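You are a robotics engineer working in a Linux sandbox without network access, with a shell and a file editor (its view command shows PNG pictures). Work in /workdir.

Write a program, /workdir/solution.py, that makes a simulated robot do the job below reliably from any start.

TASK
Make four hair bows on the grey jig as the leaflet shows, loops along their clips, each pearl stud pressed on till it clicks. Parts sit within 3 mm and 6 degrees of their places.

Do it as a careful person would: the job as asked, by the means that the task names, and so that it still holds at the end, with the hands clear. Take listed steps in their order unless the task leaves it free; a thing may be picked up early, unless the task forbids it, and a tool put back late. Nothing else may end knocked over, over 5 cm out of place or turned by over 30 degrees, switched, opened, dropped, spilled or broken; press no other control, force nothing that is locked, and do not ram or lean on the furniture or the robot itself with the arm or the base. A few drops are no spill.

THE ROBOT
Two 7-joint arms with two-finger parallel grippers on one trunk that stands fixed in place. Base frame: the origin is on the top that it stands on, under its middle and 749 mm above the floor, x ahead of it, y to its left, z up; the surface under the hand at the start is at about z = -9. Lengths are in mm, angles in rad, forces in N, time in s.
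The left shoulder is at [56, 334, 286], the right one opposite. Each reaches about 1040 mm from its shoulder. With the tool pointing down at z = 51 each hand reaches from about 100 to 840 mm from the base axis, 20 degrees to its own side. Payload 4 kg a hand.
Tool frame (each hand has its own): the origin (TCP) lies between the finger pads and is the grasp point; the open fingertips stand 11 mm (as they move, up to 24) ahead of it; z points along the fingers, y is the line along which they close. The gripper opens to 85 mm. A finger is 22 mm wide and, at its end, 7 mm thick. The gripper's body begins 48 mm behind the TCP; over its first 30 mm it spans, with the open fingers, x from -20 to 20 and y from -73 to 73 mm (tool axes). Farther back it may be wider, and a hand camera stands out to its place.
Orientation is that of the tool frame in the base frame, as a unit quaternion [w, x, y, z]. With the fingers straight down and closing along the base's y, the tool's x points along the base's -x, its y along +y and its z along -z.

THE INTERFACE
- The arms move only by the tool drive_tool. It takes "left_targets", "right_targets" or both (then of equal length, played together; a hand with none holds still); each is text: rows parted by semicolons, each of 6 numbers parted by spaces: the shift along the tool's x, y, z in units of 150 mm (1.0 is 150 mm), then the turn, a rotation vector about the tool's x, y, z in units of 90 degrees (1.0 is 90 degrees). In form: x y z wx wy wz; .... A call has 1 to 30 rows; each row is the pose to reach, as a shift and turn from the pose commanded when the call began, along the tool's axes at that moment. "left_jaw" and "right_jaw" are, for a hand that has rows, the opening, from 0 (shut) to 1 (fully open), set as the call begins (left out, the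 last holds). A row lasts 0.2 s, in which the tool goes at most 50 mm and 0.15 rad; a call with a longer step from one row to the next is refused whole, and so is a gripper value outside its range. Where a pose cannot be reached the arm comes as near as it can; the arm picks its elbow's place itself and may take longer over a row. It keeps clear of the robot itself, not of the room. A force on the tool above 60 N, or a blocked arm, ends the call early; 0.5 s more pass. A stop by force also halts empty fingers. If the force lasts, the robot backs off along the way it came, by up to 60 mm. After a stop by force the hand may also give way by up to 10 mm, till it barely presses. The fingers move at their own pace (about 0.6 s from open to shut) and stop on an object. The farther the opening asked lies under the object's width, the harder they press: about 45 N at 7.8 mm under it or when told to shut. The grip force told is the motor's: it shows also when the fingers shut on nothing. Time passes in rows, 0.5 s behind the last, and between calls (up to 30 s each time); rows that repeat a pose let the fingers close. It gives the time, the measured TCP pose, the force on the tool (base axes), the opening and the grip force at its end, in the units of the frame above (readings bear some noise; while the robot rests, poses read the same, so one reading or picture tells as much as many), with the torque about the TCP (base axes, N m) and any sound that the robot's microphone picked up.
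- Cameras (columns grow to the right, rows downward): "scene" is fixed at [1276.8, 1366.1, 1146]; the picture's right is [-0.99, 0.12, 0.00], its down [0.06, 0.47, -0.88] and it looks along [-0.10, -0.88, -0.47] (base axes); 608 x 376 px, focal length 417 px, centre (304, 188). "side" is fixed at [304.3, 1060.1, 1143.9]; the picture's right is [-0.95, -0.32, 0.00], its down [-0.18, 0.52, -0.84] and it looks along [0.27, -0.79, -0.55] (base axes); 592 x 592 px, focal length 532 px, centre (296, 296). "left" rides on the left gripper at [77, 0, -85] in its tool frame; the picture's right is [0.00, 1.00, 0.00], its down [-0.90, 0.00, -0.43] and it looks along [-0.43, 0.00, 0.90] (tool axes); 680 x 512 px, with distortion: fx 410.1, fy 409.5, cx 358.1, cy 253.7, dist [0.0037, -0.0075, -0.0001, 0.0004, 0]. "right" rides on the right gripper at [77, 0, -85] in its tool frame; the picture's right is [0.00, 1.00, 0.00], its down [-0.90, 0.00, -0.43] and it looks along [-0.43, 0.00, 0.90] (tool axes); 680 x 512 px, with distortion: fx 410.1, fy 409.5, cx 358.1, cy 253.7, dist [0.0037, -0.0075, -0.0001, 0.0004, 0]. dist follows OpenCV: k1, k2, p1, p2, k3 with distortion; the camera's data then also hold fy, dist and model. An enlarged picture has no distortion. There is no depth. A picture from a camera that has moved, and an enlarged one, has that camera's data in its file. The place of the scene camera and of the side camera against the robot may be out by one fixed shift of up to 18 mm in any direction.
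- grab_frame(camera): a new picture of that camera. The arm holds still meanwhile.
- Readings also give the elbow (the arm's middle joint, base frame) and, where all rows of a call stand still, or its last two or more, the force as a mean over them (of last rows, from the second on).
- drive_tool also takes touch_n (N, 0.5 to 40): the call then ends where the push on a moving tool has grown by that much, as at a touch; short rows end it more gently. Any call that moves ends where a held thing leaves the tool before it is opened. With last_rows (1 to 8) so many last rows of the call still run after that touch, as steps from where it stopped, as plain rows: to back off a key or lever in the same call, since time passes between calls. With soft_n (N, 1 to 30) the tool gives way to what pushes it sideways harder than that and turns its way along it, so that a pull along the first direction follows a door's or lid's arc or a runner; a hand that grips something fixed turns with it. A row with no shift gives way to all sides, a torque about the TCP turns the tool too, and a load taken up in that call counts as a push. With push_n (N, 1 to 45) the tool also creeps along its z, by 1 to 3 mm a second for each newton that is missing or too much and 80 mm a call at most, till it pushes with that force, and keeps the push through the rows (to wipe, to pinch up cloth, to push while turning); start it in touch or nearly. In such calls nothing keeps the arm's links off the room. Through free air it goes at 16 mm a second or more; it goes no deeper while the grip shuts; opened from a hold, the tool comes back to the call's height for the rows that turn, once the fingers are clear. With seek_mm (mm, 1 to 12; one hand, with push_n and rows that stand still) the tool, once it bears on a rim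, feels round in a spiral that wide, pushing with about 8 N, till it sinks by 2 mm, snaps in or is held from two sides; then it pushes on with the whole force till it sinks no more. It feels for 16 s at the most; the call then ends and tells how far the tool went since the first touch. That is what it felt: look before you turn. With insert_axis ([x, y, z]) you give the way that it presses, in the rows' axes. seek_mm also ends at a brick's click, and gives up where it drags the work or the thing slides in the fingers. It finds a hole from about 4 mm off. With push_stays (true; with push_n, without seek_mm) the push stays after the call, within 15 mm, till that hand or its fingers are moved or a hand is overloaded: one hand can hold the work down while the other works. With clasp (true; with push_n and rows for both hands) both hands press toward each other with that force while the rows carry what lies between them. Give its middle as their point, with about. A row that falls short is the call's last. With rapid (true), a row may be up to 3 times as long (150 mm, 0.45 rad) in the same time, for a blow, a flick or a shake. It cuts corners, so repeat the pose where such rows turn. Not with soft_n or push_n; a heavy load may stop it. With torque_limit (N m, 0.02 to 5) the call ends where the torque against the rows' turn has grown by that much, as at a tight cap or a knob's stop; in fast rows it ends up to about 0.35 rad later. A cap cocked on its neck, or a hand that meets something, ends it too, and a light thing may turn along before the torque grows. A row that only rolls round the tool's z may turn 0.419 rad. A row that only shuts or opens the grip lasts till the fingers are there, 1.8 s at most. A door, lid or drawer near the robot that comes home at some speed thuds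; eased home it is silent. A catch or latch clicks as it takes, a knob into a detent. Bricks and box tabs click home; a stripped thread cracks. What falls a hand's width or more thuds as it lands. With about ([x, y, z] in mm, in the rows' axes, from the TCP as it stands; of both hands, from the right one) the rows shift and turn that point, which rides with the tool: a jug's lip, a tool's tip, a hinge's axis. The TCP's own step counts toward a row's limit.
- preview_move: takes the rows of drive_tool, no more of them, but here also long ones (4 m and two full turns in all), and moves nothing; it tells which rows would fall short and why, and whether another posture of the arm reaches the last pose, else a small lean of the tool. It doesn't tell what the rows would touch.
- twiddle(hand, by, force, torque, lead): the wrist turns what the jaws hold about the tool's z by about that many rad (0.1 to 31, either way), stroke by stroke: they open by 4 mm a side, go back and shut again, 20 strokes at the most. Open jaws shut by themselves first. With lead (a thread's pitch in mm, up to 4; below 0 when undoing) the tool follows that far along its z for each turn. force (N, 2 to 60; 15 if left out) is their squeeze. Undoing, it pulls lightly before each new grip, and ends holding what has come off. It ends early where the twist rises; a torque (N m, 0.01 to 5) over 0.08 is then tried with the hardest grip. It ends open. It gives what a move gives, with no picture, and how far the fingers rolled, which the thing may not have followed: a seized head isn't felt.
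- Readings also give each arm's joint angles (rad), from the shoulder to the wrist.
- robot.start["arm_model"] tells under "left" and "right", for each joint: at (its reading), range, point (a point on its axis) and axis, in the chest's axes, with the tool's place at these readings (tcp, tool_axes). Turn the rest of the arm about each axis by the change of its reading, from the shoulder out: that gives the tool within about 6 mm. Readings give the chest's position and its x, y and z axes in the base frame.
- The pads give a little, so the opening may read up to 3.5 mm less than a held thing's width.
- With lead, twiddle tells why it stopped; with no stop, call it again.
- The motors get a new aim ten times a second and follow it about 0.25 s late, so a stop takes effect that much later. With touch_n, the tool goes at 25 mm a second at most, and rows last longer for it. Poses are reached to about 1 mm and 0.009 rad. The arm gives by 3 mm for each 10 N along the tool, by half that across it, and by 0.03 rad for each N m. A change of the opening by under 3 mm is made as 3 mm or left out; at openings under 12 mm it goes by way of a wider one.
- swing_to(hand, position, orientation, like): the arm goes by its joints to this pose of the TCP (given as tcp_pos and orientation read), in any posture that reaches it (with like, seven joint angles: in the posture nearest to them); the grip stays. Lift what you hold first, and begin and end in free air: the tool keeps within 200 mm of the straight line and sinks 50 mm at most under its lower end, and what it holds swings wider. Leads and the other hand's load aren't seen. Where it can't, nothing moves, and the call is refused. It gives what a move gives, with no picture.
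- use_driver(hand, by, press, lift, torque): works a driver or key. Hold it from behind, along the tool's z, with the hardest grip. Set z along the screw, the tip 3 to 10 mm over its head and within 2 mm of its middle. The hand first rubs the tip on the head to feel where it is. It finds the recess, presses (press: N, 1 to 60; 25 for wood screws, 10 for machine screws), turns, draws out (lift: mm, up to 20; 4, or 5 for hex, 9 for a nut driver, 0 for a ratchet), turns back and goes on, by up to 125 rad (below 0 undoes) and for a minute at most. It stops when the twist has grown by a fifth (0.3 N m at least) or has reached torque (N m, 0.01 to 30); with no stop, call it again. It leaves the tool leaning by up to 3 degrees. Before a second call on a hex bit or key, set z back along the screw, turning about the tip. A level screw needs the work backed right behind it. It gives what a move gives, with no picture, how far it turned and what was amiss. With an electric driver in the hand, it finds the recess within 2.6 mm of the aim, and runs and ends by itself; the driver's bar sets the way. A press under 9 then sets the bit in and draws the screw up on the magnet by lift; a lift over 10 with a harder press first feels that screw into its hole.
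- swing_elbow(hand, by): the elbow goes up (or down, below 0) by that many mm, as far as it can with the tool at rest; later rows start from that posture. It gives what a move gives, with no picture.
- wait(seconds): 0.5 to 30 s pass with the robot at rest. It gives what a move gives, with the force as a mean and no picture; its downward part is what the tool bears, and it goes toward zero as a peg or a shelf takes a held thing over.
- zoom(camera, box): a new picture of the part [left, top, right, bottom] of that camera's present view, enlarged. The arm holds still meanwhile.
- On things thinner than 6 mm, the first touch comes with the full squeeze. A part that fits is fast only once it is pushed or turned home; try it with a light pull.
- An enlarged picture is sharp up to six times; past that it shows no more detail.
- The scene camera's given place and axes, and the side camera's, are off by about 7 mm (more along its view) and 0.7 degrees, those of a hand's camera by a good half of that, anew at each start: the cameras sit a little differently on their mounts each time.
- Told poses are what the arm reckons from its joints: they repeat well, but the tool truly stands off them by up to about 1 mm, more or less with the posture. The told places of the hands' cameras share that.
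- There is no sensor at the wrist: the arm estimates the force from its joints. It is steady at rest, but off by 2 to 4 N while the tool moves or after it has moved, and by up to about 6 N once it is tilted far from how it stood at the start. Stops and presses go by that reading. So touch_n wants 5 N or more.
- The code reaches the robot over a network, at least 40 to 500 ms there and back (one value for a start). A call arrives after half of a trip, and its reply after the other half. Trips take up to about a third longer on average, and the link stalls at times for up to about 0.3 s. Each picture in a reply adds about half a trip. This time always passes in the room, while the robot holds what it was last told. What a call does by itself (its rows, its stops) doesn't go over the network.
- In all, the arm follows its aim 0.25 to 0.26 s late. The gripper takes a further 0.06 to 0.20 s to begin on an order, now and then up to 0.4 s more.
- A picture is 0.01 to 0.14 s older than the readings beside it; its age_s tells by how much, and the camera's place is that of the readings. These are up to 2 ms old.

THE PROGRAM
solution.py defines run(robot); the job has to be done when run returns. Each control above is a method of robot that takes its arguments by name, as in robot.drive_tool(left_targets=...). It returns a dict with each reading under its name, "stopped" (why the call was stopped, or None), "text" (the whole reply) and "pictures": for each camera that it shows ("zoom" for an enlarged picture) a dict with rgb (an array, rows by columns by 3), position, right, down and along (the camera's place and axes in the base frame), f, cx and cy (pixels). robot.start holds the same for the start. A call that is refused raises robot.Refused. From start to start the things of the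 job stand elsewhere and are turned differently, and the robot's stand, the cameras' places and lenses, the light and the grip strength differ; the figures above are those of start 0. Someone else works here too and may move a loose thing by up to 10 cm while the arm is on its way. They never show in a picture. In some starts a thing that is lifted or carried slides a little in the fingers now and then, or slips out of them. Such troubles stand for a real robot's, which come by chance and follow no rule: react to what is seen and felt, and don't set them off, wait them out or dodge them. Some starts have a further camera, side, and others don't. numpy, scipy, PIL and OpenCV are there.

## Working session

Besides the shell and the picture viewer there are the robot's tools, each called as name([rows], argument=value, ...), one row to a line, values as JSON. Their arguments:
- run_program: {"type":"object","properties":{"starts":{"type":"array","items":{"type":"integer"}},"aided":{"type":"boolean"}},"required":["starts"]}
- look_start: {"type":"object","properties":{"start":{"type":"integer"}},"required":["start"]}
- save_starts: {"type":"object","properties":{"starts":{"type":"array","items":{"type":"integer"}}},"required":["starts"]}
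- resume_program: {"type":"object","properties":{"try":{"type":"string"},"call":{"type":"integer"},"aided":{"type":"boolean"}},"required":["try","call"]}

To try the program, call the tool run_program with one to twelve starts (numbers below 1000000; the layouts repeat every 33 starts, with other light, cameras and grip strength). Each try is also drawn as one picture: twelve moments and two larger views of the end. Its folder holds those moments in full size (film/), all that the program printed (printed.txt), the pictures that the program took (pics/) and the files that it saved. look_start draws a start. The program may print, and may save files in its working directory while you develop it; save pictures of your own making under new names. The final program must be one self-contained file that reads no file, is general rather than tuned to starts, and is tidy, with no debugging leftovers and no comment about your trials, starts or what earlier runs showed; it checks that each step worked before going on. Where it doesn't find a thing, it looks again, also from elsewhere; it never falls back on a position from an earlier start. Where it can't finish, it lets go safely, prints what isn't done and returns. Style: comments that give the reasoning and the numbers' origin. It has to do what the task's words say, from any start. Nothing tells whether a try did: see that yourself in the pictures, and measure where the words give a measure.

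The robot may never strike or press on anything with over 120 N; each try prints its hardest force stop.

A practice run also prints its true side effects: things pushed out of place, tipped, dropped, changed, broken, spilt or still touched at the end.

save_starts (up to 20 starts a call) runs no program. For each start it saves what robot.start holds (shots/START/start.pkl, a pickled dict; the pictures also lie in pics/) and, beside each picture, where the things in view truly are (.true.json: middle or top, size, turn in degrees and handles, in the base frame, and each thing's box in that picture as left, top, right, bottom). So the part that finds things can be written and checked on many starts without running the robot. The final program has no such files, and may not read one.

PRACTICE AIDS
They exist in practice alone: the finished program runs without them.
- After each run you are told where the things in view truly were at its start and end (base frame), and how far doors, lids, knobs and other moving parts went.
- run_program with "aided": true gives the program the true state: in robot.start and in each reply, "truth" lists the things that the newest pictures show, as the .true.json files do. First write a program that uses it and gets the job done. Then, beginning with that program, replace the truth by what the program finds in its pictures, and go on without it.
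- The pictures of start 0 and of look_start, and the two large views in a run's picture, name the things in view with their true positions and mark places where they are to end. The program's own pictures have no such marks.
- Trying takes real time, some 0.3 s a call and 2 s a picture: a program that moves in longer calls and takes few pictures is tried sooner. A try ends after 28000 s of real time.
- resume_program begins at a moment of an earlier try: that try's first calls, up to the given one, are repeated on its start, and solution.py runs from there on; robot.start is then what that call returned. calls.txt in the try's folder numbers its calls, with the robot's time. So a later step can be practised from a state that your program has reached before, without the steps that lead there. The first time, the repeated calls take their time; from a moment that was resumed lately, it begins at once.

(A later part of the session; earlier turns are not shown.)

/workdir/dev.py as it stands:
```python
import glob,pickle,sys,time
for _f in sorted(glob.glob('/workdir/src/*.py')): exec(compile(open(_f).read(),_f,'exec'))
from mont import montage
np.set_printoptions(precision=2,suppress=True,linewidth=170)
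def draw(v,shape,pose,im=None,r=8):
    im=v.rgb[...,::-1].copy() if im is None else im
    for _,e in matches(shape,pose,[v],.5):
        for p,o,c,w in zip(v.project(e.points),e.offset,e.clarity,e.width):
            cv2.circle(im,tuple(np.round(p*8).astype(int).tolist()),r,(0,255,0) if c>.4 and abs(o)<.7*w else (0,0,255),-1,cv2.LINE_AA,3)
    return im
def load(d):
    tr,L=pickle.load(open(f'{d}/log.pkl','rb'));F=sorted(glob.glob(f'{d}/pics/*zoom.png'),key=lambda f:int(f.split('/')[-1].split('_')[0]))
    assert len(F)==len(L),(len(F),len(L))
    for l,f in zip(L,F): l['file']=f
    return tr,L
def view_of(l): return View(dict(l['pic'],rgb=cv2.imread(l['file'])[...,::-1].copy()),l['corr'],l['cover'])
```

```bash
cd /workdir && cat t3.py show.py ed.py && ls runs && grep -v "cand\|conf\| new " runs/013_start0/log.txt | cut -c1-190 | tail -n 190 | head -n 130
```

```text
from dev import *
import types
def world(run,s):
    tr,L=load(f'runs/{run}_start{s}')
    arm=Arm(types.SimpleNamespace(start=pickle.load(open(f'shots/{s}/start.pkl','rb'))),'right');m=Maker(arm);P=m.pilot
    F=sorted([f for l in L[2:] for f in l['fits']],key=lambda f:-f[2])
    for f in F:
        if f[0] in('JIG','BOARD','LEAFLET') and f[2]>.45 and not any(t.kind is globals()[f[0]] and length(origin(t.pose)-origin(f[1]))<200 for t in P.things): P.things.append(Thing(globals()[f[0]],f[1]))
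    jig=m.scout.jig=m.scout.known(JIG)[0];P.table=jig.pose[2,3]-16
    for t in tr:
        for k in STEPS:
            if k.name.split()[0] in t['name']:
                p=moved(frame(turn=(t.get('tilt',0)*DEG,0,0)),turn=t['yaw']*DEG*UP);P.things.append(Thing(k,moved(p,t['centre']-apply(p,k.shape.middle))))
    m.bows=[Bow(i,frame(origin(jig.pose),bearing(jig.pose[:,0])*UP)@frame(n),[]) for i,n in enumerate(NESTS)]
    return m
if __name__=='__main__':
  for s in (12,48):
    m=world('010',s);print(s,[t.kind.name for t in m.pilot.things if t.kind not in STEPS])
    if s==12: m.pilot.things.append(Thing(STUD,rests_of(STUD,np.array([420,80,m.pilot.table]))[1]))
    for p in [p for k in STEPS for p in m.scout.known(k)]:
        m.scout.forget(p)
        t0=time.time();goal=m.bows[3].goal_for(p.kind);g=next(m.planner.grasps(p,goal),None)
        if not g:
            goal=m.planner.stopover(p,goal);print('stop',origin(goal.poses[0]),goal.poses[0][:3,2],goal.drop);g=next(m.planner.grasps(p,goal),None)
        h,l=heading_and_lean(g[0]);print(p.kind.name,p.middle,round(h/DEG),l[:2]/DEG,g[1],origin(inverse(g[0])@p.pose),round(time.time()-t0,1))
# show.py run_dir width cols [raw] n|a-b|tag ...
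from dev import *
d,w,c,*A=sys.argv[1:];tr,L=load('runs/'+d);N=[];raw='raw' in A
for a in A:
    if a[0].isdigit(): r=list(map(int,a.split('-')));N+=range(r[0],r[-1]+1)
    else: N+=[i for i,l in enumerate(L) if l['tag']==a]
ims=[]
for n in N:
    v=view_of(L[n]);im=v.rgb[...,::-1].copy();best={}
    for name,pose,r,*_ in L[n]['fits']:
        if r>=best.get(name,(0,-1))[1]: best[name]=(pose,r)
    if not raw:
      for name,(pose,r) in best.items(): s=globals()[name];im=draw(v,getattr(s,'shape',s),pose,im,10)
    ims.append(im)
cv2.imwrite('tmp/m.png',montage(ims,int(c),int(w),[f"{n} {L[n]['tag']}" for n in N]))
def sub(f,a,b,n=1):
    f='/workdir/src/'+f+'.py' if '.' not in f else f
    s=open(f).read();assert s.count(a)>=1,(f,a);assert n==0 or s.count(a)==n,(f,a,s.count(a));open(f,'w').write(s.replace(a,b))
def between(f,a,b,new):
    f='/workdir/src/'+f+'.py' if '.' not in f else f
    s=open(f).read();i=s.index(a);j=s.index(b,i) if b else len(s);open(f,'w').write(s[:i]+new+s[j:])
002_start0
003_start0
005_start0
005_start3
005_start5
006_start3
007_start1
008_start1
009_start12
009_start19
009_start3
009_start48
010_start0
010_start12
010_start19
010_start48
011_start19
011_start48
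012_start19
013_start0
013_start1
013_start11
013_start12
013_start19
013_start48
 503.7 #164 measure large loop [ 645.83 -213.64   -0.69] [8.19 0.23 0.73] T[-0.2 -0.6 -0.6] yaw -0.8 tilt 0
 503.7 #164 flat 0.72 T[-0.2 -0.6 -0.8] yaw -0.8 tilt 0
 505.8 #164 grasp [ 645.78 -213.61   25.37] 152 [-0. -0.] 25 [ 0.    0.   26.25]
 510.1 #165 above [ 0.07  0.67 -0.  ] 0.81
 513.6 #165 shut 15.5 26.2 [ 0.1  -0.04 25.88]
 520.4 #167 post [ 0.02 -0.   -0.  ] 0.78
 520.4 #167 site 0 [ 0.31 -0.13 -0.  ] 0.82
 522.1 #168 load [ 0.01 -0.01  0.79  0.   -0.02 -0.42] 0.38 15.5 T[-0.9  0.   1.7] yaw 0.1 tilt 0
 526.5 #168 down [0. 0.] [-0.33 -0.08 -0.99] [ 1.8 -0.6  2.3] 15.5
 534.7 #170 measure large loop [379.18 -38.13  19.65] [28.53  0.19  0.62] T[ 0.2 -0.1 -0.2] yaw -1.2 tilt 0
 534.7 #170 misfit [-0.14  0.42  0.17  0.18 -0.05  1.25] []
 534.7 #170 ==== large loop 2
 534.7 #170 colours [[0.007, 0.129], [0.005, 0.08], [0.0, 0.424], [0.0, 0.445]]
 534.7 #170 colours [[0.007, 0.129], [0.005, 0.08], [0.0, 0.424], [0.0, 0.445]]
 540.4 #172 measure large loop [ 673.75 -162.65   -0.85] [8.02 0.24 0.68] T[-0.2 -0.6 -0.8] yaw -0.8 tilt 0
 540.4 #172 flat 0.68 T[-0.2 -0.6 -0.8] yaw -0.8 tilt 0
 542.4 #172 grasp [ 673.79 -162.62   25.37] 146 [-0. -0.] 25 [ 0.   -0.   26.25]
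 546.7 #173 above [0.06 0.07 0.  ] 0.01
 546.7 #173 The large loop for bow 3: it isn't under the fingers
 553.6 #175 gone large loop [ 673.79 -162.62    4.22]
 560.3 #177 ==== large loop 3
 560.3 #177 colours [[0.007, 0.129], [0.0, 0.424], [0.0, 0.445], [0.004, 0.084]]
 560.3 #177 colours [[0.007, 0.129], [0.0, 0.424], [0.0, 0.445], [0.004, 0.084]]
 567.5 #179 measure large loop [ 616.94 -262.94   -0.24] [8.64 0.28 0.7 ] T[-0.1  0.  -0.1] yaw -1.0 tilt 0
 567.5 #179 flat 0.67 T[-0.3  0.2 -0.8] yaw -0.9 tilt 0
 569.6 #179 grasp [ 616.69 -262.83   25.37] 150 [0. 0.] 25 [ 0.   -0.   26.25]
 574.0 #180 above [ 0.01  0.18 -0.  ] 0.85
 578.0 #180 shut 16.1 27.2 [ 0.36 -0.17 26.28]
 584.2 #182 post [-0.14  0.14  0.  ] 0.81
 584.2 #182 site 3 [-0.29  0.23  0.  ] 0.82
 585.9 #183 load [ 0.01  0.02  1.09  0.   -0.01  0.82] 0.33 16.1 T[-0.9  0.3  1.5] yaw -0.9 tilt 0
 585.9 #183 The large loop for bow 4: it doesn't sit in the fingers as it should
 601.9 #185 ==== large loop 2
 601.9 #185 colours [[0.007, 0.129], [0.0, 0.445], [0.004, 0.084], [0.0, 0.424]]
 601.9 #185 colours [[0.007, 0.129], [0.0, 0.445], [0.004, 0.084], [0.0, 0.424]]
 613.0 #187 measure large loop [ 676.75 -228.01   -0.07] [8.81 0.14 0.71] T[-0.2 -1.   0. ] yaw -0.4 tilt 0
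 613.0 #187 flat 0.66 T[-0.3 -0.9 -0.8] yaw -0.4 tilt 0
 615.1 #187 grasp [ 676.74 -227.88   25.37] 147 [-0.  0.] 25 [-0.   -0.   26.25]
 619.4 #188 above [0.14 0.49 0.  ] 0.79
 623.1 #188 shut 15.5 26.4 [ 0.16  0.21 26.08]
 629.5 #190 post [-0.01  0.   -0.  ] 0.85
 629.5 #190 site 2 [ 0.11 -0.1  -0.  ] 0.87
 631.2 #191 load [-0.01 -0.   -0.43  0.    0.    0.37] 0.4 14.9 T[ 0.3 -0.2  0.1] yaw -0.4 tilt 1
 635.5 #191 down [0. 0.] [0.08 0.02 0.12] [-0.7 -2.   6. ] 14.9
 643.8 #193 measure large loop [515.65 -61.68  19.12] [28.    0.15  0.58] T[ 0.7  0.3 -0.8] yaw -0.8 tilt 0
 643.8 #193 misfit [-0.49 -0.37  0.7  -0.12 -0.09 -0.19] []
 643.8 #193 ==== large loop 3
 643.8 #193 colours [[0.007, 0.129], [0.0, 0.445], [0.0, 0.424], [0.004, 0.084]]
 643.8 #193 colours [[0.007, 0.129], [0.0, 0.445], [0.0, 0.424], [0.004, 0.084]]
 649.8 #195 measure large loop [ 617.99 -262.76   -0.27] [8.61 0.23 0.72] T[ 0.   0.2 -0.2] yaw 0.0 tilt 0
 649.8 #195 flat 0.69 T[-0.3  0.4 -0.8] yaw 0.1 tilt 0
 651.8 #195 grasp [ 617.68 -262.63   25.37] 150 [0. 0.] 25 [ 0.   -0.   26.25]
 656.1 #196 above [ 0.36  0.23 -0.  ] 0.84
 659.7 #196 shut 15.5 26.4 [-0.15  0.16 26.38]
 666.0 #198 post [0.01 0.02 0.  ] 0.8
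 666.0 #198 site 3 [ 0.36 -0.48  0.  ] 0.83
 667.7 #199 load [ 0.   -0.01  0.8  -0.    0.02 -0.58] 0.34 15.5 T[-1.  -0.4  1.8] yaw 0.6 tilt 0
 667.7 #199 The large loop for bow 4: it doesn't sit in the fingers as it should
 683.8 #201 ==== large loop 3
 683.8 #201 colours [[0.007, 0.129], [0.0, 0.445], [0.004, 0.084], [0.0, 0.424]]
 683.8 #201 colours [[0.007, 0.129], [0.0, 0.445], [0.004, 0.084], [0.0, 0.424]]
 694.6 #203 measure large loop [ 618.53 -262.91   -0.88] [8.   0.34 0.71] T[-0.4  0.1 -0.8] yaw -0.5 tilt 0
 694.6 #203 flat 0.7 T[-0.6  0.1 -0.8] yaw -0.5 tilt 0
 696.5 #203 grasp [ 618.42 -262.89   25.37] 149 [ 0. -0.] 25 [ 0.    0.   26.25]
 700.9 #204 above [ 0.19  0.57 -0.01] 0.85
 704.5 #204 shut 15.5 28.4 [ 0.11  0.05 26.08]
 710.8 #206 post [-0.07  0.09 -0.  ] 0.85
 710.8 #206 site 3 [-0.06  0.23 -0.  ] 0.86
 712.5 #207 load [ 0.   -0.02  0.71 -0.   -0.06 -0.15] 0.34 15.5 T[-0.5 -0.6  2. ] yaw 0.2 tilt 0
 712.5 #207 The large loop for bow 4: it doesn't sit in the fingers as it should
 729.7 #209 ==== large loop 3
 729.7 #209 colours [[0.007, 0.129], [0.0, 0.445], [0.004, 0.084], [0.0, 0.424]]
 729.7 #209 colours [[0.007, 0.129], [0.0, 0.445], [0.004, 0.084], [0.0, 0.424]]
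 741.3 #211 measure large loop [ 618.12 -262.95   -1.01] [7.87 0.19 0.75] T[ 0.1  0.  -0.9] yaw -0.3 tilt 0
 741.3 #211 flat 0.75 T[ 0.2  0.  -0.8] yaw -0.3 tilt 0
 743.2 #211 grasp [ 618.16 -262.99   25.37] 149 [0. 0.] 25 [ 0.    0.   26.25]
 747.5 #212 above [ 0.14  0.33 -0.  ] 0.85
 751.2 #212 shut 15.5 27.7 [-0.14  0.7  26.08]
 757.4 #214 post [-0.07  0.1   0.  ] 0.87
 757.4 #214 site 3 [-0.19  0.17  0.  ] 0.86
 759.1 #215 load [-0.01  0.    0.29 -0.    0.1   0.62] 0.32 14.9 T[0.2 0.2 1. ] yaw -0.6 tilt 0
 759.1 #215 The large loop for bow 4: it doesn't sit in the fingers as it should
 775.2 #217 ==== large loop 3
 775.2 #217 colours [[0.007, 0.129], [0.0, 0.445], [0.004, 0.084], [0.0, 0.424]]
 775.2 #217 colours [[0.007, 0.129], [0.0, 0.445], [0.004, 0.084], [0.0, 0.424]]
 786.1 #219 measure large loop [ 618.58 -262.21   -1.15] [7.73 0.1  0.76] T[-0.4 -0.2 -1. ] yaw -0.7 tilt 0
 786.1 #219 flat 0.75 T[-0.3 -0.3 -0.8] yaw -0.7 tilt 0
 788.0 #219 grasp [ 618.66 -262.28   25.37] 148 [ 0. -0.] 25 [-0.    0.   26.25]
 792.3 #220 above [ 0.05  0.25 -0.  ] 0.85
 796.3 #220 shut 15.5 26.1 [ 0.03  0.62 26.48]
 802.5 #222 post [-0.07  0.09  0.  ] 0.81
 802.5 #222 site 3 [ 0.02 -0.02  0.  ] 0.83
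 804.2 #223 load [ 0.   -0.01  0.98 -0.   -0.01  0.38] 0.35 15.5 T[-0.3  0.3  1.5] yaw -0.5 tilt 0
 804.2 #223 The large loop for bow 4: it doesn't sit in the fingers as it should
 826.1 #227 ==== small loop 0
 826.1 #227 colours [[0.014, 0.573], [0.027, 0.05], [0.034, 0.449], [0.012, 0.218]]
 826.1 #227 colours [[0.014, 0.573], [0.027, 0.05], [0.034, 0.449], [0.012, 0.218]]
 834.4 #229 measure small loop [306.29 143.36  -0.76] [8.12 0.73 0.74] T[0.3 0.4 0.4] yaw -0.0 tilt 0
 834.4 #229 flat 0.74 T[0.3 0.4 0.3] yaw -0.0 tilt 0
 836.6 #229 grasp [306.31 143.44  25.37] -51 [-0.  0.] 25 [ 0.    0.   26.25]
 841.0 #230 above [-0.23 -0.17 -0.01] 0.81
 845.0 #230 shut 15.5 25.6 [ 0.14 -0.95 26.38]
 854.8 #232 post [-0.23  0.39 -0.  ] 0.8
 854.8 #232 site 0 [-0.11  0.12 -0.  ] 0.66
 856.6 #233 load [-0.01  0.01 -0.34 -0.    0.04 -0.61] 0.4 15.5 T[ 1.5 -0.3 -0.4] yaw 0.8 tilt 0
 860.1 #233 down [0. 0.] [0.15 0.2  0.05] [ 1.5 -1.9  6.1] 15.5
 868.7 #235 measure small loop [378.55 -37.01  30.21] [39.09  0.16  0.72] T[ 0.6 -0.   0.4] yaw -0.9 tilt 0
 868.7 #235 misfit [ 0.38 -0.58  0.01  0.03 -0.16  1.99] []
 868.7 #235 ==== small loop 1
 868.7 #235 colours [[0.027, 0.05], [0.034, 0.449], [0.012, 0.218], [0.014, 0.573]]
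 868.7 #235 colours [[0.027, 0.05], [0.034, 0.449], [0.012, 0.218], [0.014, 0.573]]
 874.8 #237 measure small loop [222.19  63.38  -0.62] [8.26 0.61 0.79] T[0.2 0.4 0.6] yaw -0.0 tilt 0
 874.8 #237 flat 0.77 T[0.2 0.4 0.3] yaw -0.1 tilt 0
 876.9 #237 grasp [222.19  63.4   25.37] -45 [-0. -0.] 25 [ 0.    0.   26.25]
 881.2 #238 above [-0.36  0.01 -0.01] 0.78
 884.6 #238 shut 15.2 29.0 [ 0.03 -0.49 25.78]
 894.7 #240 post [-0.05  0.47  0.  ] 0.79
 894.7 #240 site 1 [0.18 0.01 0.  ] 0.62
 896.5 #241 load [-0.01  0.03  0.71  0.    0.01  0.4 ] 0.5 15.2 T[-0.6  0.5  1.1] yaw -0.5 tilt 0
 900.0 #241 down [0. 0.] [-0.22  0.19 -0.71] [-0.1 -0.3  2.3] 15.2
 908.4 #243 measure small loop [430.77  16.99  30.08] [38.96  0.08  0.8 ] T[-0.2 -0.   0.3] yaw -0.5 tilt 0
 908.4 #243 misfit [-0.02  1.05  0.14 -0.08  0.02  3.56] []
 908.4 #243 ==== small loop 2
 908.4 #243 colours [[0.027, 0.05], [0.034, 0.449], [0.014, 0.573], [0.012, 0.218]]
 908.4 #243 colours [[0.027, 0.05], [0.034, 0.449], [0.014, 0.573], [0.012, 0.218]]
 914.5 #245 measure small loop [259.78  94.94  -0.74] [8.13 0.21 0.86] T[-0.2 -0.   0.5] yaw -0.2 tilt 0
 914.5 #245 flat 0.86 T[-0.2 -0.1  0.3] yaw -0.2 tilt 0
 916.5 #245 grasp [259.79  94.94  25.37] -46 [-0. -0.] 25 [ 0.   -0.   26.25]
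 920.9 #246 above [-0.27  0.15 -0.01] 0.79
 924.9 #246 shut 15.5 26.0 [ 0.26 -0.25 25.98]
```

```bash
cd /workdir && for s in 0 1 11 12 19 48; do echo "== $s"; awk '/==== large/{exit} /====|down|load|The |misfit|site|!!/' runs/013_start$s/log.txt | cut -c1-150; done | head -n 200
```

```text
== 0
 183.3 #98 ==== clip 0
 207.7 #103 site 0 [-0.14 -0.86 -0.  ] 0.67
 209.2 #104 load [-0.01 -0.07 -2.78 -0.    0.01  0.88] 0.8 4.3 T[-0.7  0.2  0.5] yaw -1.0 tilt 1
 212.4 #104 down [0. 0.] [ 0.51  0.3  -0.17] [ 1.4 -1.6  5. ] 4.3
 219.1 #106 misfit [-0.58 -0.32 -0.   -0.    0.   -0.34] []
 219.1 #106 ==== clip 1
 241.2 #111 site 1 [-0.52  0.19  0.  ] 0.8
 242.7 #112 load [0.   0.01 1.27 0.   0.01 0.73] 0.85 4.3 T[-0.1  0.1  0.7] yaw -0.6 tilt 0
 245.9 #112 down [0. 0.] [ 0.11 -0.   -1.17] [-1.  -1.3  2. ] 4.3
 252.5 #114 misfit [-0.19 -0.31  0.   -0.   -0.    0.  ] []
 252.5 #114 ==== clip 2
 274.3 #119 site 2 [0.55 0.71 0.  ] 0.76
 276.0 #120 load [-0.03 -0.02  0.34  0.13 -0.   -1.16] 0.88 4.3 T[ 0.4 -0.2 -0.1] yaw 0.3 tilt 0
 279.1 #120 down [0. 0.] [0.07 0.13 0.06] [1.8 0.1 4. ] 4.3
 286.1 #122 misfit [ 0.2  -0.16  0.   -0.    0.    0.44] []
 286.1 #122 ==== clip 3
 309.5 #127 site 3 [ 0.89  0.07 -0.  ] 0.81
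 311.1 #128 load [-0.   -0.05  0.78 -0.    0.02 -0.49] 0.86 4.3 T[0.1 0.3 0.6] yaw -0.7 tilt 0
 314.3 #128 down [0. 0.] [ 0.48  0.01 -0.58] [ 1.1 -1.6  4.2] 4.3
 321.4 #130 misfit [-0.23 -0.35 -0.   -0.    0.   -0.15] []
== 1
 157.5 #63 ==== clip 0
 184.4 #68 site 0 [-0.2  -0.08  0.  ] 0.92
 186.0 #69 load [ 0.    0.07 -1.07  0.   -0.    1.51] 0.84 4.4 T[ 1.7 -0.2 -1.5] yaw -1.3 tilt 0
 189.2 #69 down [0. 0.] [-0.02  0.37  1.07] [-1.6 -0.2  7. ] 4.4
 197.4 #71 misfit [-0.8   0.23  0.   -0.   -0.    0.14] []
 197.4 #71 ==== clip 1
 220.2 #76 site 1 [-0.29  0.07  0.  ] 0.88
 221.8 #77 load [-0.21  0.04  1.92 -0.11  0.01  1.04] 0.76 4.4 T[ 1.3 -0.1  0. ] yaw -0.0 tilt 0
 225.0 #77 down [0. 0.] [ 0.2   0.07 -0.03] [-2.7 -1.9  5.5] 4.4
 232.6 #79 misfit [-0.81 -0.24  0.   -0.   -0.   -0.49] []
 232.6 #79 ==== clip 2
 255.4 #84 site 2 [ 0.1   0.15 -0.  ] 0.81
 257.0 #85 load [-0.01  0.1   0.97  0.    0.02 -0.58] 0.85 4.4 T[ 1.7 -0.6  0.5] yaw 0.6 tilt 0
 260.2 #85 down [0. 0.] [-0.44  0.01 -1.07] [-1.7 -0.4  2.8] 4.4
 267.6 #87 misfit [-0.75  0.04 -0.   -0.    0.    0.5 ] []
 267.6 #87 ==== clip 3
 294.4 #92 site 3 [ 0.35 -0.38  0.  ] 0.89
 296.1 #93 load [-0.41  0.07  1.9  -0.05  0.01  0.23] 0.8 4.4 T[ 0.2 -1.2  1.4] yaw -1.2 tilt 0
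 299.3 #93 down [0. 0.] [ 0.24  0.07 -1.54] [-1.1 -0.5  0.6] 4.4
 306.2 #95 misfit [-0.44  0.13  0.07  0.86 -0.3  -0.06] []
== 11
 185.3 #74 ==== clip 0
 210.8 #79 site 0 [ 0.38  0.24 -0.  ] 0.83
 212.6 #80 load [-0.    0.07  1.79  0.   -0.01  0.84] 0.77 4.6 T[-0.8  0.5  0.9] yaw -0.0 tilt 2
 216.1 #80 down [0. 0.] [ 0.06  0.11 -1.36] [-2.1  0.4  1.9] 4.6
 223.7 #82 misfit [-0.23 -0.43 -0.   -0.   -0.    0.21] []
 223.7 #82 ==== clip 1
 248.1 #87 site 1 [0.51 0.23 0.  ] 0.8
 249.9 #88 load [ 0.    0.02 -0.85 -0.   -0.    1.04] 0.81 4.6 T[-0.6 -0.4 -0.7] yaw -0.3 tilt 0
 251.9 #88 !! drive_tool stopped in row 4 (right hand): the held thing left the tool; the commanded pose is now the measured one
 251.9 #88 The clip for bow 2: stopped in row 4 (right hand): the held thing left the tool; the commanded pose is now the measured one
 266.9 #94 ==== clip 2
 274.2 #96 The clip for bow 3: the fingers can't get at it
 304.1 #98 ==== clip 3
 334.0 #103 site 3 [-0.25  0.29 -0.  ] 0.83
 335.8 #104 load [ 0.    0.09  0.58  0.   -0.01  0.56] 0.78 4.6 T[-0.   0.8 -0.1] yaw 0.3 tilt 0
 339.3 #104 down [0. 0.] [ 0.8   0.21 -0.08] [0.7 1.  5.5] 4.6
 346.3 #106 misfit [-0.12  0.17 -0.41  0.87 -0.56  0.08] []
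 346.3 #106 ==== clip 1
 379.8 #110 load [-3.19  0.01  2.88  1.1   0.03 -1.  ] 0.61 4.6 T[-1.6 -0.7  3.8] yaw 1.5 tilt 1
 389.1 #110 ==== clip 2
 404.4 #112 The clip for bow 3: the fingers can't get at it
 415.5 #114 ==== clip 1
 422.1 #114 !! preview_move right hand would fall short: row 22 (row 22: the arm would meet the robot's body; short by 30.0 mm and 0.087 rad; no clear
 424.3 #114 !! preview_move right hand would fall short: row 22 (row 22: the arm would meet the robot's body; short by 29.0 mm and 0.07 rad; no clear 
 424.3 #114 !! preview_move right hand would fall short: row 28 (row 28: the arm would meet the robot's body; short by 28.0 mm and 0.07 rad; no clear 
 424.3 #114 !! preview_move right hand would fall short: row 28 (row 28: the arm would meet the robot's body; short by 28.0 mm and 0.07 rad; no clear 
 424.3 #114 !! preview_move right hand would fall short: row 25, 26 (row 25: the arm would meet the robot's body; short by 5.0 mm and 0.017 rad; no cl
 424.3 #114 !! preview_move right hand would fall short: row 25, 26 (row 25: the arm would meet the robot's body; short by 5.0 mm and 0.017 rad; no cl
 424.3 #114 !! preview_move right hand would fall short: row 19 (row 19: the arm would meet the robot's body; short by 44.0 mm and 0.07 rad; no clear 
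 424.3 #114 !! preview_move right hand would fall short: row 19 (row 19: the arm would meet the robot's body; short by 44.0 mm and 0.07 rad; no clear 
 424.3 #114 !! preview_move right hand would fall short: row 28 (row 28: the arm would meet the robot's body; short by 29.0 mm and 0.07 rad; no clear 
 424.3 #114 !! preview_move right hand would fall short: row 28 (row 28: the arm would meet the robot's body; short by 29.0 mm and 0.07 rad; no clear 
 424.3 #114 !! preview_move right hand would fall short: row 17 (row 17: the arm would meet the robot's body; short by 33.0 mm and 0.087 rad; no clear
 424.3 #114 !! preview_move right hand would fall short: row 17 (row 17: the arm would meet the robot's body; short by 33.0 mm and 0.087 rad; no clear
 424.3 #114 !! preview_move right hand would fall short: row 22 (row 22: the arm would meet the robot's body; short by 28.0 mm and 0.07 rad; no clear 
 424.3 #114 !! preview_move right hand would fall short: row 22 (row 22: the arm would meet the robot's body; short by 28.0 mm and 0.07 rad; no clear 
 424.3 #114 !! preview_move right hand would fall short: row 28 (row 28: the arm would meet the robot's body; short by 25.0 mm and 0.052 rad; no clear
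 424.3 #114 !! preview_move right hand would fall short: row 28 (row 28: the arm would meet the robot's body; short by 25.0 mm and 0.052 rad; no clear
 424.3 #114 !! preview_move right hand would fall short: row 25, 26 (row 25: the arm would meet the robot's body; short by 4.0 mm and 0.0 rad; no clea
 424.3 #114 !! preview_move right hand would fall short: row 25, 26 (row 25: the arm would meet the robot's body; short by 4.0 mm and 0.0 rad; no clea
 424.3 #114 !! preview_move right hand would fall short: row 19 (row 19: the arm would meet the robot's body; short by 43.0 mm and 0.07 rad; no clear 
 424.3 #114 !! preview_move right hand would fall short: row 19 (row 19: the arm would meet the robot's body; short by 43.0 mm and 0.07 rad; no clear 
 424.3 #114 !! preview_move right hand would fall short: row 22 (row 22: the arm would meet the robot's body; short by 19.0 mm and 0.07 rad; no clear 
 424.3 #114 !! preview_move right hand would fall short: row 22 (row 22: the arm would meet the robot's body; short by 19.0 mm and 0.07 rad; no clear 
 424.3 #114 !! preview_move right hand would fall short: row 28 (row 28: the arm would meet the robot's body; short by 19.0 mm and 0.052 rad; no clear
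 424.3 #114 !! preview_move right hand would fall short: row 28 (row 28: the arm would meet the robot's body; short by 19.0 mm and 0.052 rad; no clear
 424.3 #114 !! preview_move right hand would fall short: row 26 (row 26: the arm would meet the robot's body; short by 22.0 mm and 0.052 rad; no clear
 424.3 #114 !! preview_move right hand would fall short: row 26 (row 26: the arm would meet the robot's body; short by 22.0 mm and 0.052 rad; no clear
 424.3 #114 !! preview_move right hand would fall short: row 19 (row 19: the arm would meet the robot's body; short by 26.0 mm and 0.052 rad; no clear
 424.3 #114 !! preview_move right hand would fall short: row 19 (row 19: the arm would meet the robot's body; short by 26.0 mm and 0.052 rad; no clear
 424.3 #114 !! preview_move right hand would fall short: row 27, 28 (row 27: the arm would meet the robot's body; short by 12.0 mm and 0.017 rad; no c
 424.3 #114 !! preview_move right hand would fall short: row 27, 28 (row 27: the arm would meet the robot's body; short by 12.0 mm and 0.017 rad; no c
 424.3 #114 !! preview_move right hand would fall short: row 19 (row 19: the arm would meet the robot's body; short by 59.0 mm and 0.07 rad; no clear 
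 424.3 #114 !! preview_move right hand would fall short: row 19 (row 19: the arm would meet the robot's body; short by 59.0 mm and 0.07 rad; no clear 
 440.1 #115 !! preview_move right hand would fall short: row 1, 2 (row 1: the arm would meet the robot's body; short by 38.0 mm and 0.122 rad; no clea
 440.1 #115 !! preview_move right hand would fall short: row 6, 7, 8 (row 6: the arm would meet the robot's body; short by 19.0 mm and 0.035 rad; no c
 440.1 #115 !! preview_move right hand would fall short: row 12, 13, 14 (row 12: the arm would meet the robot's body; short by 11.0 mm and 0.0 rad; no
 440.1 #115 !! preview_move right hand would fall short: row 1, 2, 3, 4, 5, 6, 7, 8, 9, 10, 11, 12 (row 1: the arm would meet the robot's body; short 
 440.1 #115 !! preview_move right hand would fall short: row 1, 2, 3, 4, 5, 6, 7, 8, 9, 10, 11, 12, 13, 14, 15, 16, 17, 18, 19, 20, 21, 22, 23, 24 (ro
 440.1 #115 !! preview_move right hand would fall short: row 1, 2, 3 (row 1: the arm would meet the robot's body; short by 27.0 mm and 0.122 rad; no c
 440.1 #115 !! preview_move right hand would fall short: row 2, 3, 4, 5, 6, 7, 8 (row 2: the arm would meet the robot's body; short by 11.0 mm and 0.0
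 440.1 #115 !! preview_move right hand would fall short: row 11, 12, 13, 14 (row 11: the arm would meet the robot's body; short by 12.0 mm and 0.017 r
 440.1 #115 !! preview_move right hand would fall short: row 1, 2, 3, 4, 5, 6, 7, 8, 9, 10, 11, 12 (row 1: the arm would meet the robot's body; short 
 440.1 #115 !! preview_move right hand would fall short: row 1, 2, 3, 4, 5, 6, 7, 8, 9, 10, 11, 12, 13, 14, 15, 16, 17, 18, 19, 20, 21, 22, 23, 24, 25
 440.1 #115 !! preview_move right hand would fall short: row 1, 2 (row 1: the arm would meet the robot's body; short by 36.0 mm and 0.07 rad; no clear
 440.1 #115 !! preview_move right hand would fall short: row 1, 2, 3, 4, 5, 6, 7, 8 (row 1: the arm would meet the robot's body; short by 28.0 mm and 
 440.1 #115 !! preview_move right hand would fall short: row 7, 8 (row 7: the arm would meet the robot's body; short by 25.0 mm and 0.017 rad; no clea
 440.1 #115 !! preview_move right hand would fall short: row 13, 14 (row 13: the arm would meet the robot's body; short by 21.0 mm and 0.0 rad; no cle
 440.1 #115 !! preview_move right hand would fall short: row 1, 2, 3, 4, 5, 6, 7, 8, 9, 10, 11, 12 (row 1: the arm would meet the robot's body; short 
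 440.1 #115 !! preview_move right hand would fall short: row 15, 16, 17, 18, 19, 20, 21, 22, 23, 24 (row 15: the arm would meet the robot's body; shor
 440.1 #115 !! preview_move right hand would fall short: row 1, 2, 3, 4, 5, 6 (row 1: the arm would meet the robot's body; short by 11.0 mm and 0.087 
 440.1 #115 !! preview_move right hand would fall short: row 3, 4, 5, 6, 7, 8 (row 3: the arm would meet the robot's body; short by 19.0 mm and 0.07 r
 440.1 #115 !! preview_move right hand would fall short: row 12, 13, 14 (row 12: the arm would meet the robot's body; short by 26.0 mm and 0.035 rad; 
 440.1 #115 !! preview_move right hand would fall short: row 1, 2, 3, 4, 5, 6, 7, 8, 9, 10, 11, 12 (row 1: the arm would meet the robot's body; short 
 440.1 #115 !! preview_move right hand would fall short: row 1, 2, 3, 4, 5, 6, 7, 8, 9, 10, 11, 12, 13, 14, 15, 16, 17, 18, 19, 20, 21, 22, 23, 24 (ro
 440.1 #115 !! preview_move right hand would fall short: row 1, 2, 3, 4, 5, 6 (row 1: the arm would meet the robot's body; short by 13.0 mm and 0.087 
 440.1 #115 !! preview_move right hand would fall short: row 6, 7, 8 (row 6: the arm would meet the robot's body; short by 7.0 mm and 0.017 rad; no cl
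 440.1 #115 !! preview_move right hand would fall short: row 13, 14 (row 13: the arm would meet the robot's body; short by 27.0 mm and 0.035 rad; no c
 440.1 #115 !! preview_move right hand would fall short: row 1, 2, 3, 4, 5, 6, 7, 8, 9, 10, 11, 12 (row 1: the arm would meet the robot's body; short 
 440.1 #115 !! preview_move right hand would fall short: row 14, 15, 16, 17, 18, 19, 20, 21, 22, 23, 24, 25 (row 14: the arm would meet the robot's bo
 440.1 #115 !! preview_move right hand would fall short: row 1, 2, 3, 4 (row 1: the arm would meet the robot's body; short by 22.0 mm and 0.122 rad; n
 440.1 #115 !! preview_move right hand would fall short: row 2, 3, 4, 5, 6, 7, 8 (row 2: the arm would meet the robot's body; short by 19.0 mm and 0.0
 440.1 #115 !! preview_move right hand would fall short: row 10, 11, 12, 13, 14 (row 10: the arm would meet the robot's body; short by 18.0 mm and 0.0
 440.1 #115 !! preview_move right hand would fall short: row 1, 2, 3, 4, 5, 6, 7, 8, 9, 10, 11, 12 (row 1: the arm would meet the robot's body; short 
 440.1 #115 !! preview_move right hand would fall short: row 1, 2, 3, 4, 5, 6, 7, 8, 9, 10, 11, 12, 13, 14, 15, 16, 17, 18, 19, 20, 21, 22, 23, 24, 25
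 440.1 #115 !! preview_move right hand would fall short: row 1, 2 (row 1: the arm would meet the robot's body; short by 35.0 mm and 0.0 rad; no clear 
 440.1 #115 !! preview_move right hand would fall short: row 1, 2, 3, 4, 5, 6, 7, 8 (row 1: the arm would meet the robot's body; short by 28.0 mm and 
 440.1 #115 !! preview_move right hand would fall short: row 7, 8 (row 7: the arm would meet the robot's body; short by 6.0 mm and 0.0 rad; no clear p
 440.1 #115 !! preview_move right hand would fall short: row 14 (row 14: the arm would meet the robot's body; short by 34.0 mm and 0.0 rad; no clear p
 440.1 #115 !! preview_move right hand would fall short: row 1, 2, 3, 4, 5, 6, 7, 8, 9, 10, 11, 12 (row 1: the arm would meet the robot's body; short 
 440.1 #115 !! preview_move right hand would fall short: row 1, 2, 3, 4, 5, 6, 7 (row 1: the arm would meet the robot's body; short by 11.0 mm and 0.0
 440.1 #115 !! preview_move right hand would fall short: row 1, 2, 3, 4, 5, 6, 7, 8 (row 1: the arm would meet the robot's body; short by 18.0 mm and 
 440.1 #115 !! preview_move right hand would fall short: row 10, 11, 12, 13, 14 (row 10: the arm would meet the robot's body; short by 8.0 mm and 0.01
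 440.1 #115 !! preview_move right hand would fall short: row 1, 2, 3, 4, 5, 6, 7, 8, 9, 10, 11, 12 (row 1: the arm would meet the robot's body; short 
 440.1 #115 !! preview_move right hand would fall short: row 1, 2, 3, 4, 5, 6, 7, 8, 9, 10, 11, 12, 13, 14, 15, 16, 17, 18, 19, 20, 21, 22, 23, 24 (ro
 440.1 #115 !! preview_move right hand would fall short: row 1, 2, 3, 4, 5 (row 1: the arm would meet the robot's body; short by 12.0 mm and 0.087 rad
 440.1 #115 !! preview_move right hand would fall short: row 6, 7, 8 (row 6: the arm would meet the robot's body; short by 15.0 mm and 0.052 rad; no c
 440.1 #115 !! preview_move right hand would fall short: row 12, 13, 14 (row 12: the arm would meet the robot's body; short by 6.0 mm and 0.0 rad; no 
 440.1 #115 !! preview_move right hand would fall short: row 1, 2, 3, 4, 5, 6, 7, 8, 9, 10, 11 (row 1: the arm would meet the robot's body; short by 3
 440.1 #115 !! preview_move right hand would fall short: row 1, 2, 3, 4, 5, 6, 7, 8, 9, 10, 11, 12, 13, 14, 15, 16, 17, 18, 19, 20, 21, 22, 23, 24 (ro
 440.1 #115 !! preview_move right hand would fall short: row 1, 2, 3, 4, 5, 6, 7 (row 1: the arm would meet the robot's body; short by 12.0 mm and 0.0
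 440.1 #115 !! preview_move right hand would fall short: row 5, 6, 7, 8 (row 5: the arm would meet the robot's body; short by 4.0 mm and 0.017 rad; no
 440.1 #115 !! preview_move right hand would fall short: row 12, 13, 14 (row 12: the arm would meet the robot's body; short by 22.0 mm and 0.035 rad; 
 440.1 #115 !! preview_move right hand would fall short: row 1, 2, 3, 4, 5, 6, 7, 8, 9, 10, 11, 12 (row 1: the arm would meet the robot's body; short 
 440.1 #115 !! preview_move right hand would fall short: row 2, 3, 4, 5, 6, 7, 8, 9, 10, 11, 12, 13, 14, 15, 16, 17, 18, 19, 20, 21, 22, 23, 24, 25 (r
 440.1 #115 !! preview_move right hand would fall short: row 1, 2, 3, 4, 5 (row 1: the arm would meet the robot's body; short by 16.0 mm and 0.087 rad
 440.1 #115 !! preview_move right hand would fall short: row 1, 2, 3, 4, 5, 6, 7, 8 (row 1: the arm would meet the robot's body; short by 29.0 mm and 
 440.1 #115 !! preview_move right hand would fall short: row 7, 8 (row 7: the arm would meet the robot's body; short by 14.0 mm and 0.035 rad; no clea
 440.1 #115 !! preview_move right hand would fall short: row 13, 14 (row 13: the arm would meet the robot's body; short by 4.0 mm and 0.0 rad; no clea
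 440.1 #115 !! preview_move right hand would fall short: row 1, 2, 3, 4, 5, 6, 7, 8, 9, 10, 11, 12 (row 1: the arm would meet the robot's body; short 
 440.1 #115 !! preview_move right hand would fall short: row 16, 17, 18, 19, 20, 21, 22, 23, 24 (row 16: the arm would meet the robot's body; short by
 440.1 #115 !! preview_move right hand would fall short: row 1, 2, 3, 4, 5, 6, 7, 8, 9 (row 1: the arm would meet the robot's body; short by 6.0 mm an
 440.1 #115 !! preview_move right hand would fall short: row 1, 2, 3, 4, 5, 6, 7, 8, 9 (row 1: the arm would meet the robot's body; short by 25.0 mm a
 440.1 #115 !! preview_move right hand would fall short: row 2, 3, 4, 5, 6, 7, 8, 9, 10, 11, 12, 13, 14 (row 2: the arm would meet the robot's body; s
 440.1 #115 !! preview_move right hand would fall short: row 1, 2, 3, 4, 5, 6, 7, 8, 9, 10, 11 (row 1: the arm would meet the robot's body; short by 3
 440.1 #115 !! preview_move right hand would fall short: row 1, 2, 3, 4, 5, 6, 7, 8, 9, 10, 11, 12, 13, 14, 15, 16, 17, 18, 19, 20, 21, 22, 23, 24 (ro
 440.1 #115 !! preview_move right hand would fall short: row 1, 2, 3, 4, 5, 6, 7, 8, 9 (row 1: the arm would meet the robot's body; short by 9.0 mm an
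 440.1 #115 !! preview_move right hand would fall short: row 1, 2, 3, 4, 5, 6, 7, 8, 9 (row 1: the arm would meet the robot's body; short by 26.0 mm a
 440.1 #115 !! preview_move right hand would fall short: row 9 (row 9: the arm would meet the robot's body; short by 27.0 mm and 0.105 rad; no clear p
 440.1 #115 !! preview_move right hand would fall short: row 14 (row 14: the arm would meet the robot's body; short by 31.0 mm and 0.052 rad; no clear
 440.1 #115 !! preview_move right hand would fall short: row 6, 7, 8, 9, 10, 11, 12 (row 6: the arm would meet the robot's body; short by 9.0 mm and 0
 440.1 #115 !! preview_move right hand would fall short: row 18, 19, 20, 21, 22, 23, 24, 25 (row 18: the arm would meet the robot's body; short by 4.0
 440.1 #115 !! preview_move right hand would fall short: row 1, 2 (row 1: the arm would meet the robot's body; short by 35.0 mm and 0.052 rad; no clea
 440.1 #115 !! preview_move right hand would fall short: row 1, 2, 3, 4, 5, 6, 7, 8 (row 1: the arm would meet the robot's body; short by 28.0 mm and 
 440.1 #115 !! preview_move right hand would fall short: row 8 (row 8: the arm would meet the robot's body; short by 11.0 mm and 0.0 rad; no clear pos
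 440.1 #115 !! preview_move right hand would fall short: row 14 (row 14: the arm would meet the robot's body; short by 10.0 mm and 0.0 rad; no clear p
 440.1 #115 !! preview_move right hand would fall short: row 5, 6, 7, 8, 9, 10, 11, 12 (row 5: the arm would meet the robot's body; short by 15.0 mm a
 440.1 #115 !! preview_move right hand would fall short: row 1, 2, 3, 4 (row 1: the arm would meet the robot's body; short by 14.0 mm and 0.105 rad; n
 440.1 #115 !! preview_move right hand would fall short: row 1, 2, 3, 4, 5, 6, 7 (row 1: the arm would meet the robot's body; short by 31.0 mm and 0.0
 440.1 #115 !! preview_move right hand would fall short: row 7 (row 7: the arm would meet the robot's body; short by 31.0 mm and 0.07 rad; no clear po
 440.1 #115 !! preview_move right hand would fall short: row 13, 14 (row 13: the arm would meet the robot's body; short by 4.0 mm and 0.0 rad; no clea
 440.1 #115 !! preview_move right hand would fall short: row 1, 2, 3, 4, 5, 6, 7, 8, 9, 10, 11 (row 1: the arm would meet the robot's body; short by 3
 440.1 #115 !! preview_move right hand would fall short: row 1, 2, 3, 4, 5, 6, 7, 8 (row 1: the arm would meet the robot's body; short by 11.0 mm and 
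 440.1 #115 !! preview_move right hand would fall short: row 2, 3, 4, 5, 6, 7, 8 (row 2: the arm would meet the robot's body; short by 13.0 mm and 0.0
 440.1 #115 !! preview_move right hand would fall short: row 10, 11, 12, 13, 14 (row 10: the arm would meet the robot's body; short by 9.0 mm and 0.01
 440.1 #115 !! preview_move right hand would fall short: row 1, 2, 3, 4, 5, 6, 7, 8, 9, 10, 11, 12 (row 1: the arm would meet the robot's body; short 
 440.1 #115 !! preview_move right hand would fall short: row 1, 2, 3, 4, 5, 6, 7, 8, 9, 10, 11, 12, 13, 14, 15, 16, 17, 18, 19, 20, 21, 22, 23, 24, 25
 440.1 #115 !! preview_move right hand would fall short: row 1, 2, 3, 4 (row 1: the arm would meet the robot's body; short by 20.0 mm and 0.105 rad; n
 440.1 #115 !! preview_move right hand would fall short: row 1, 2, 3, 4, 5, 6, 7, 8 (row 1: the arm would meet the robot's body; short by 29.0 mm and 
 440.1 #115 !! preview_move right hand would fall short: row 8 (row 8: the arm would meet the robot's body; short by 18.0 mm and 0.035 rad; no clear p
 440.1 #115 !! preview_move right hand would fall short: row 14 (row 14: the arm would meet the robot's body; short by 11.0 mm and 0.017 rad; no clear
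 440.1 #115 !! preview_move right hand would fall short: row 6, 7, 8, 9, 10, 11, 12 (row 6: the arm would meet the robot's body; short by 9.0 mm and 0
 440.1 #115 !! preview_move right hand would fall short: row 1, 2, 3, 4, 5, 6, 7, 8, 9, 10 (row 1: the arm would meet the robot's body; short by 6.0 m
 440.1 #115 !! preview_move right hand would fall short: row 1, 2, 3, 4, 5, 6, 7, 8, 9, 10 (row 1: the arm would meet the robot's body; short by 23.0 
 440.1 #115 !! preview_move right hand would fall short: row 1, 2, 3, 4, 5, 6, 7, 8, 9, 10, 11, 12, 13, 14 (row 1: the arm would meet the robot's body
 440.1 #115 !! preview_move right hand would fall short: row 1, 2, 3, 4, 5, 6, 7, 8, 9, 10, 11, 12 (row 1: the arm would meet the robot's body; short 
 440.1 #115 !! preview_move right hand would fall short: row 1, 2, 3, 4, 5, 6, 7, 8, 9, 10, 11, 12, 13, 14, 15, 16, 17, 18, 19, 20, 21, 22, 23, 24 (ro
 440.1 #115 !! preview_move right hand would fall short: row 1, 2, 3, 4, 5, 6, 7, 8 (row 1: the arm would meet the robot's body; short by 6.0 mm and 0
 440.1 #115 !! preview_move right hand would fall short: row 6, 7, 8 (row 6: the arm would meet the robot's body; short by 4.0 mm and 0.035 rad; no cl
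 440.1 #115 !! preview_move right hand would fall short: row 11, 12, 13 (row 11: the arm would meet the robot's body; short by 7.0 mm and 0.017 rad; n
 440.1 #115 !! preview_move right hand would fall short: row 1, 2, 3, 4, 5, 6, 7, 8, 9, 10, 11 (row 1: the arm would meet the robot's body; short by 3
 440.1 #115 !! preview_move right hand would fall short: row 1, 2, 3, 4, 5, 6, 7, 8, 9, 10, 11, 12, 13, 14, 15, 16, 17, 18, 19, 20, 21, 22, 23, 24 (ro
 440.1 #115 !! preview_move right hand would fall short: row 1, 2, 3, 4, 5, 6, 7, 8, 9, 10 (row 1: the arm would meet the robot's body; short by 8.0 m
 440.1 #115 !! preview_move right hand would fall short: row 8, 9, 10 (row 8: the arm would meet the robot's body; short by 16.0 mm and 0.087 rad; no 
 440.1 #115 !! preview_move right hand would fall short: row 13, 14 (row 13: the arm would meet the robot's body; short by 32.0 mm and 0.07 rad; no cl
 440.1 #115 !! preview_move right hand would fall short: row 2, 3, 4, 5, 6, 7, 8, 9, 10, 11, 12 (row 2: the arm would meet the robot's body; short by 
 440.1 #115 !! preview_move right hand would fall short: row 18, 19, 20, 21, 22, 23, 24, 25 (row 18: the arm would meet the robot's body; short by 18.
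```

```bash
cd /workdir && cat > lg.sh <<'E'
#!/bin/bash
# lg.sh run_start t0 t1 [exclude regex]
awk -v a=${2:-0} -v b=${3:-99999} '$1+0>=a && $1+0<=b' /workdir/runs/$1/log.txt | grep -Ev "!! preview| cand | colours |${4:-zzzz}" | cut -c1-${W:-150}
E
chmod +x lg.sh; ./lg.sh 013_start11 250 520 | head -60; grep -m1 "440.1 #115 !! preview" runs/013_start11/log.txt
```

```text
 251.9 #88 !! drive_tool stopped in row 4 (right hand): the held thing left the tool; the commanded pose is now the measured one
 251.9 #88 The clip for bow 2: stopped in row 4 (right hand): the held thing left the tool; the commanded pose is now the measured one
 266.9 #94 conf clip [470.  97.   2.] [5.08 0.69] T[-0.7 -0.8 -1.5] yaw -0.1 tilt 90
 266.9 #94 new clip [470.  97.   2.]
 266.9 #94 ==== clip 2
 274.2 #96 measure clip [468.88 118.67  -0.27] [ 3.58 89.84  0.75] T[-0.7 -0.3 -3.2] yaw -0.2 tilt 90
 274.2 #96 The clip for bow 3: the fingers can't get at it
 304.1 #98 ==== clip 3
 316.8 #100 measure clip [ 691.01 -229.67    4.06] [7.91 0.98 0.75] T[-0.3 -0.7  0.1] yaw 0.8 tilt 0
 316.8 #100 flat 0.75 T[-0.6 -0.8  0.1] yaw 0.1 tilt 0
 319.3 #100 grasp [ 690.44 -229.78   44.38] -178 [-0. -0.] 14.5 [ 0.    0.   40.23]
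 321.9 #101 above [ 0.08  0.1  -0.  ] 0.79
 327.0 #101 shut 4.6 90.8 [-0.17  0.23 39.85]
 334.0 #103 site 3 [-0.25  0.29 -0.  ] 0.83
 335.8 #104 load [ 0.    0.09  0.58  0.   -0.01  0.56] 0.78 4.6 T[-0.   0.8 -0.1] yaw 0.3 tilt 0
 339.3 #104 down [0. 0.] [ 0.8   0.21 -0.08] [0.7 1.  5.5] 4.6
 346.3 #106 measure clip [446.48 -87.01  12.55] [16.41  1.03  0.9 ] T[-0.3 -0.7  0.5] yaw -0.2 tilt 0
 346.3 #106 misfit [-0.12  0.17 -0.41  0.87 -0.56  0.08] []
 346.3 #106 ==== clip 1
 352.6 #108 measure clip [468.75 118.58   0.22] [ 4.07 90.62  0.78] T[-0.8 -0.4 -3. ] yaw -0.1 tilt 90
 352.6 #108 flat 0.69 T[-0.5 -0.5 -0.2] yaw 0.0 tilt 90
 352.6 #108 stopover [595.02  21.24  -3.86] [0. 0. 1.] 0
 359.8 #108 grasp [471.9   78.    23.87] 94 [41.9   2.96] 12.5 [-16.04   0.    42.73]
 366.4 #109 above [0.03 0.2  0.  ] 0.72
 370.6 #109 shut 4.6 90.3 [-14.3    1.16  43.39]
 379.8 #110 load [-3.19  0.01  2.88  1.1   0.03 -1.  ] 0.61 4.6 T[-1.6 -0.7  3.8] yaw 1.5 tilt 1
 389.1 #110 ==== clip 2
 394.9 #110 swing [-0.28  1.14 -0.91  1.5  -0.04  0.54  1.43] [ 0.16  0.88 -0.04  1.52 -1.1   0.9   2.15] 
 402.9 #111 swing [ 0.32  1.03  0.72  1.04 -0.75  1.04  0.45] [ 0.02  0.94  0.01  1.01 -0.03  0.94  0.07] 
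 404.4 #112 measure clip [ 801.12 -256.05    3.19] [ 7.04 89.69  0.79] T[-0.8 -0.6  0.3] yaw -0.1 tilt 90
 404.4 #112 flat 0.78 T[-0.9 -0.6 -0.2] yaw -0.1 tilt 90
 404.4 #112 The clip for bow 3: the fingers can't get at it
 415.5 #114 ==== clip 1
 424.3 #114 swing [ 0.71  0.34  0.31  1.63  0.4   0.76 -0.47] [ 0.49  0.34  0.01  1.63  0.56  0.81 -0.6 ] 
 440.1 #115 refused swing_to it found no way there; nothing moved
 440.1 #115 refused swing_to it found no way there; nothing moved
 440.1 #115 refused swing_to it found no way there; nothing moved
 440.1 #115 refused swing_to it found no way there; nothing moved
 440.1 #115 refused swing_to it found no way there; nothing moved
 440.1 #115 refused swing_to it found no way there; nothing moved
 440.1 #115 refused swing_to it found no way there; nothing moved
 440.1 #115 refused swing_to it found no way there; nothing moved
 440.1 #115 refused swing_to it found no way there; nothing moved
 440.1 #115 refused swing_to it found no way there; nothing moved
 440.1 #115 refused swing_to it found no way there; nothing moved
 440.1 #115 refused swing_to it found no way there; nothing moved
 440.1 #115 refused swing_to it found no way there; nothing moved
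 440.1 #115 refused swing_to it found no way there; nothing moved
 440.1 #115 refused swing_to it found no way there; nothing moved
 440.1 #115 refused swing_to it found no way there; nothing moved
 440.1 #115 refused swing_to it found no way there; nothing moved
 440.1 #115 refused swing_to it found no way there; nothing moved
 440.1 #115 refused swing_to it found no way there; nothing moved
 440.1 #115 refused swing_to it found no way there; nothing moved
 440.1 #115 refused swing_to it found no way there; nothing moved
 440.1 #115 refused swing_to it found no way there; nothing moved
 440.1 #115 refused swing_to it found no way there; nothing moved
 440.1 #115 refused swing_to it found no way there; nothing moved
 440.1 #115 refused swing_to it found no way there; nothing moved
 440.1 #115 refused swing_to it found no way there; nothing moved
 440.1 #115 !! preview_move right hand would fall short: row 1, 2 (row 1: the arm would meet the robot's body; short by 38.0 mm and 0.122 rad; no clear posture reaches the last pose from here)
```

```bash
cd /workdir && for s in 12 19 48; do echo "== $s"; awk '/==== large/{exit} / down | The /' runs/013_start$s/log.txt | grep -v preview| cut -c1-110; done | head -n 50
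```

```text
== 12
 205.0 #82 down [0. 0.] [ 0.34 -0.13  1.04] [ 1.5 -0.4  5.1] 4.4
 242.5 #90 down [0. 0.] [ 0.32 -0.08  0.76] [-1.2 -1.6  3.4] 4.4
 269.2 #95 The clip for bow 3: stopped in row 4 (right hand): the held thing left the tool; the commanded pose
 314.9 #108 down [0. 0.] [0.42 0.11 0.58] [-0.9 -0.8  3.3] 4.4
 353.3 #116 down [0. 0.] [0.29 0.14 1.04] [ 1.  -0.3  2.9] 4.4
== 19
 169.0 #68 down [0. 0.] [-0.19  0.36 -0.56] [ 1.9 -0.1 -1.5] 4.4
 207.0 #76 down [0. 0.] [-0.13 -0.29  0.86] [ 1.1 -0.9  4.8] 4.4
 283.3 #88 down [0. 0.] [-0.05  0.39 -0.41] [ 2.2 -1.2  1.8] 4.4
 336.9 #96 down [0. 0.] [-0.2   0.13 -1.59] [-1.9  0.9  0.9] 4.4
== 48
 274.9 #81 down [0. 0.] [ 0.19 -0.29 -1.35] [ 0.9 -1.   1.8] 4.4
 328.6 #89 down [0. 0.] [-0.32  0.2  -0.8 ] [-0.4 -0.4  3.4] 4.4
 374.4 #97 down [0. 0.] [ 0.31  0.06 -0.25] [0.3 0.5 2.6] 4.4
 420.2 #105 down [0. 0.] [ 0.26 -0.13  0.52] [-1.2 -1.1  5.4] 4.4
```

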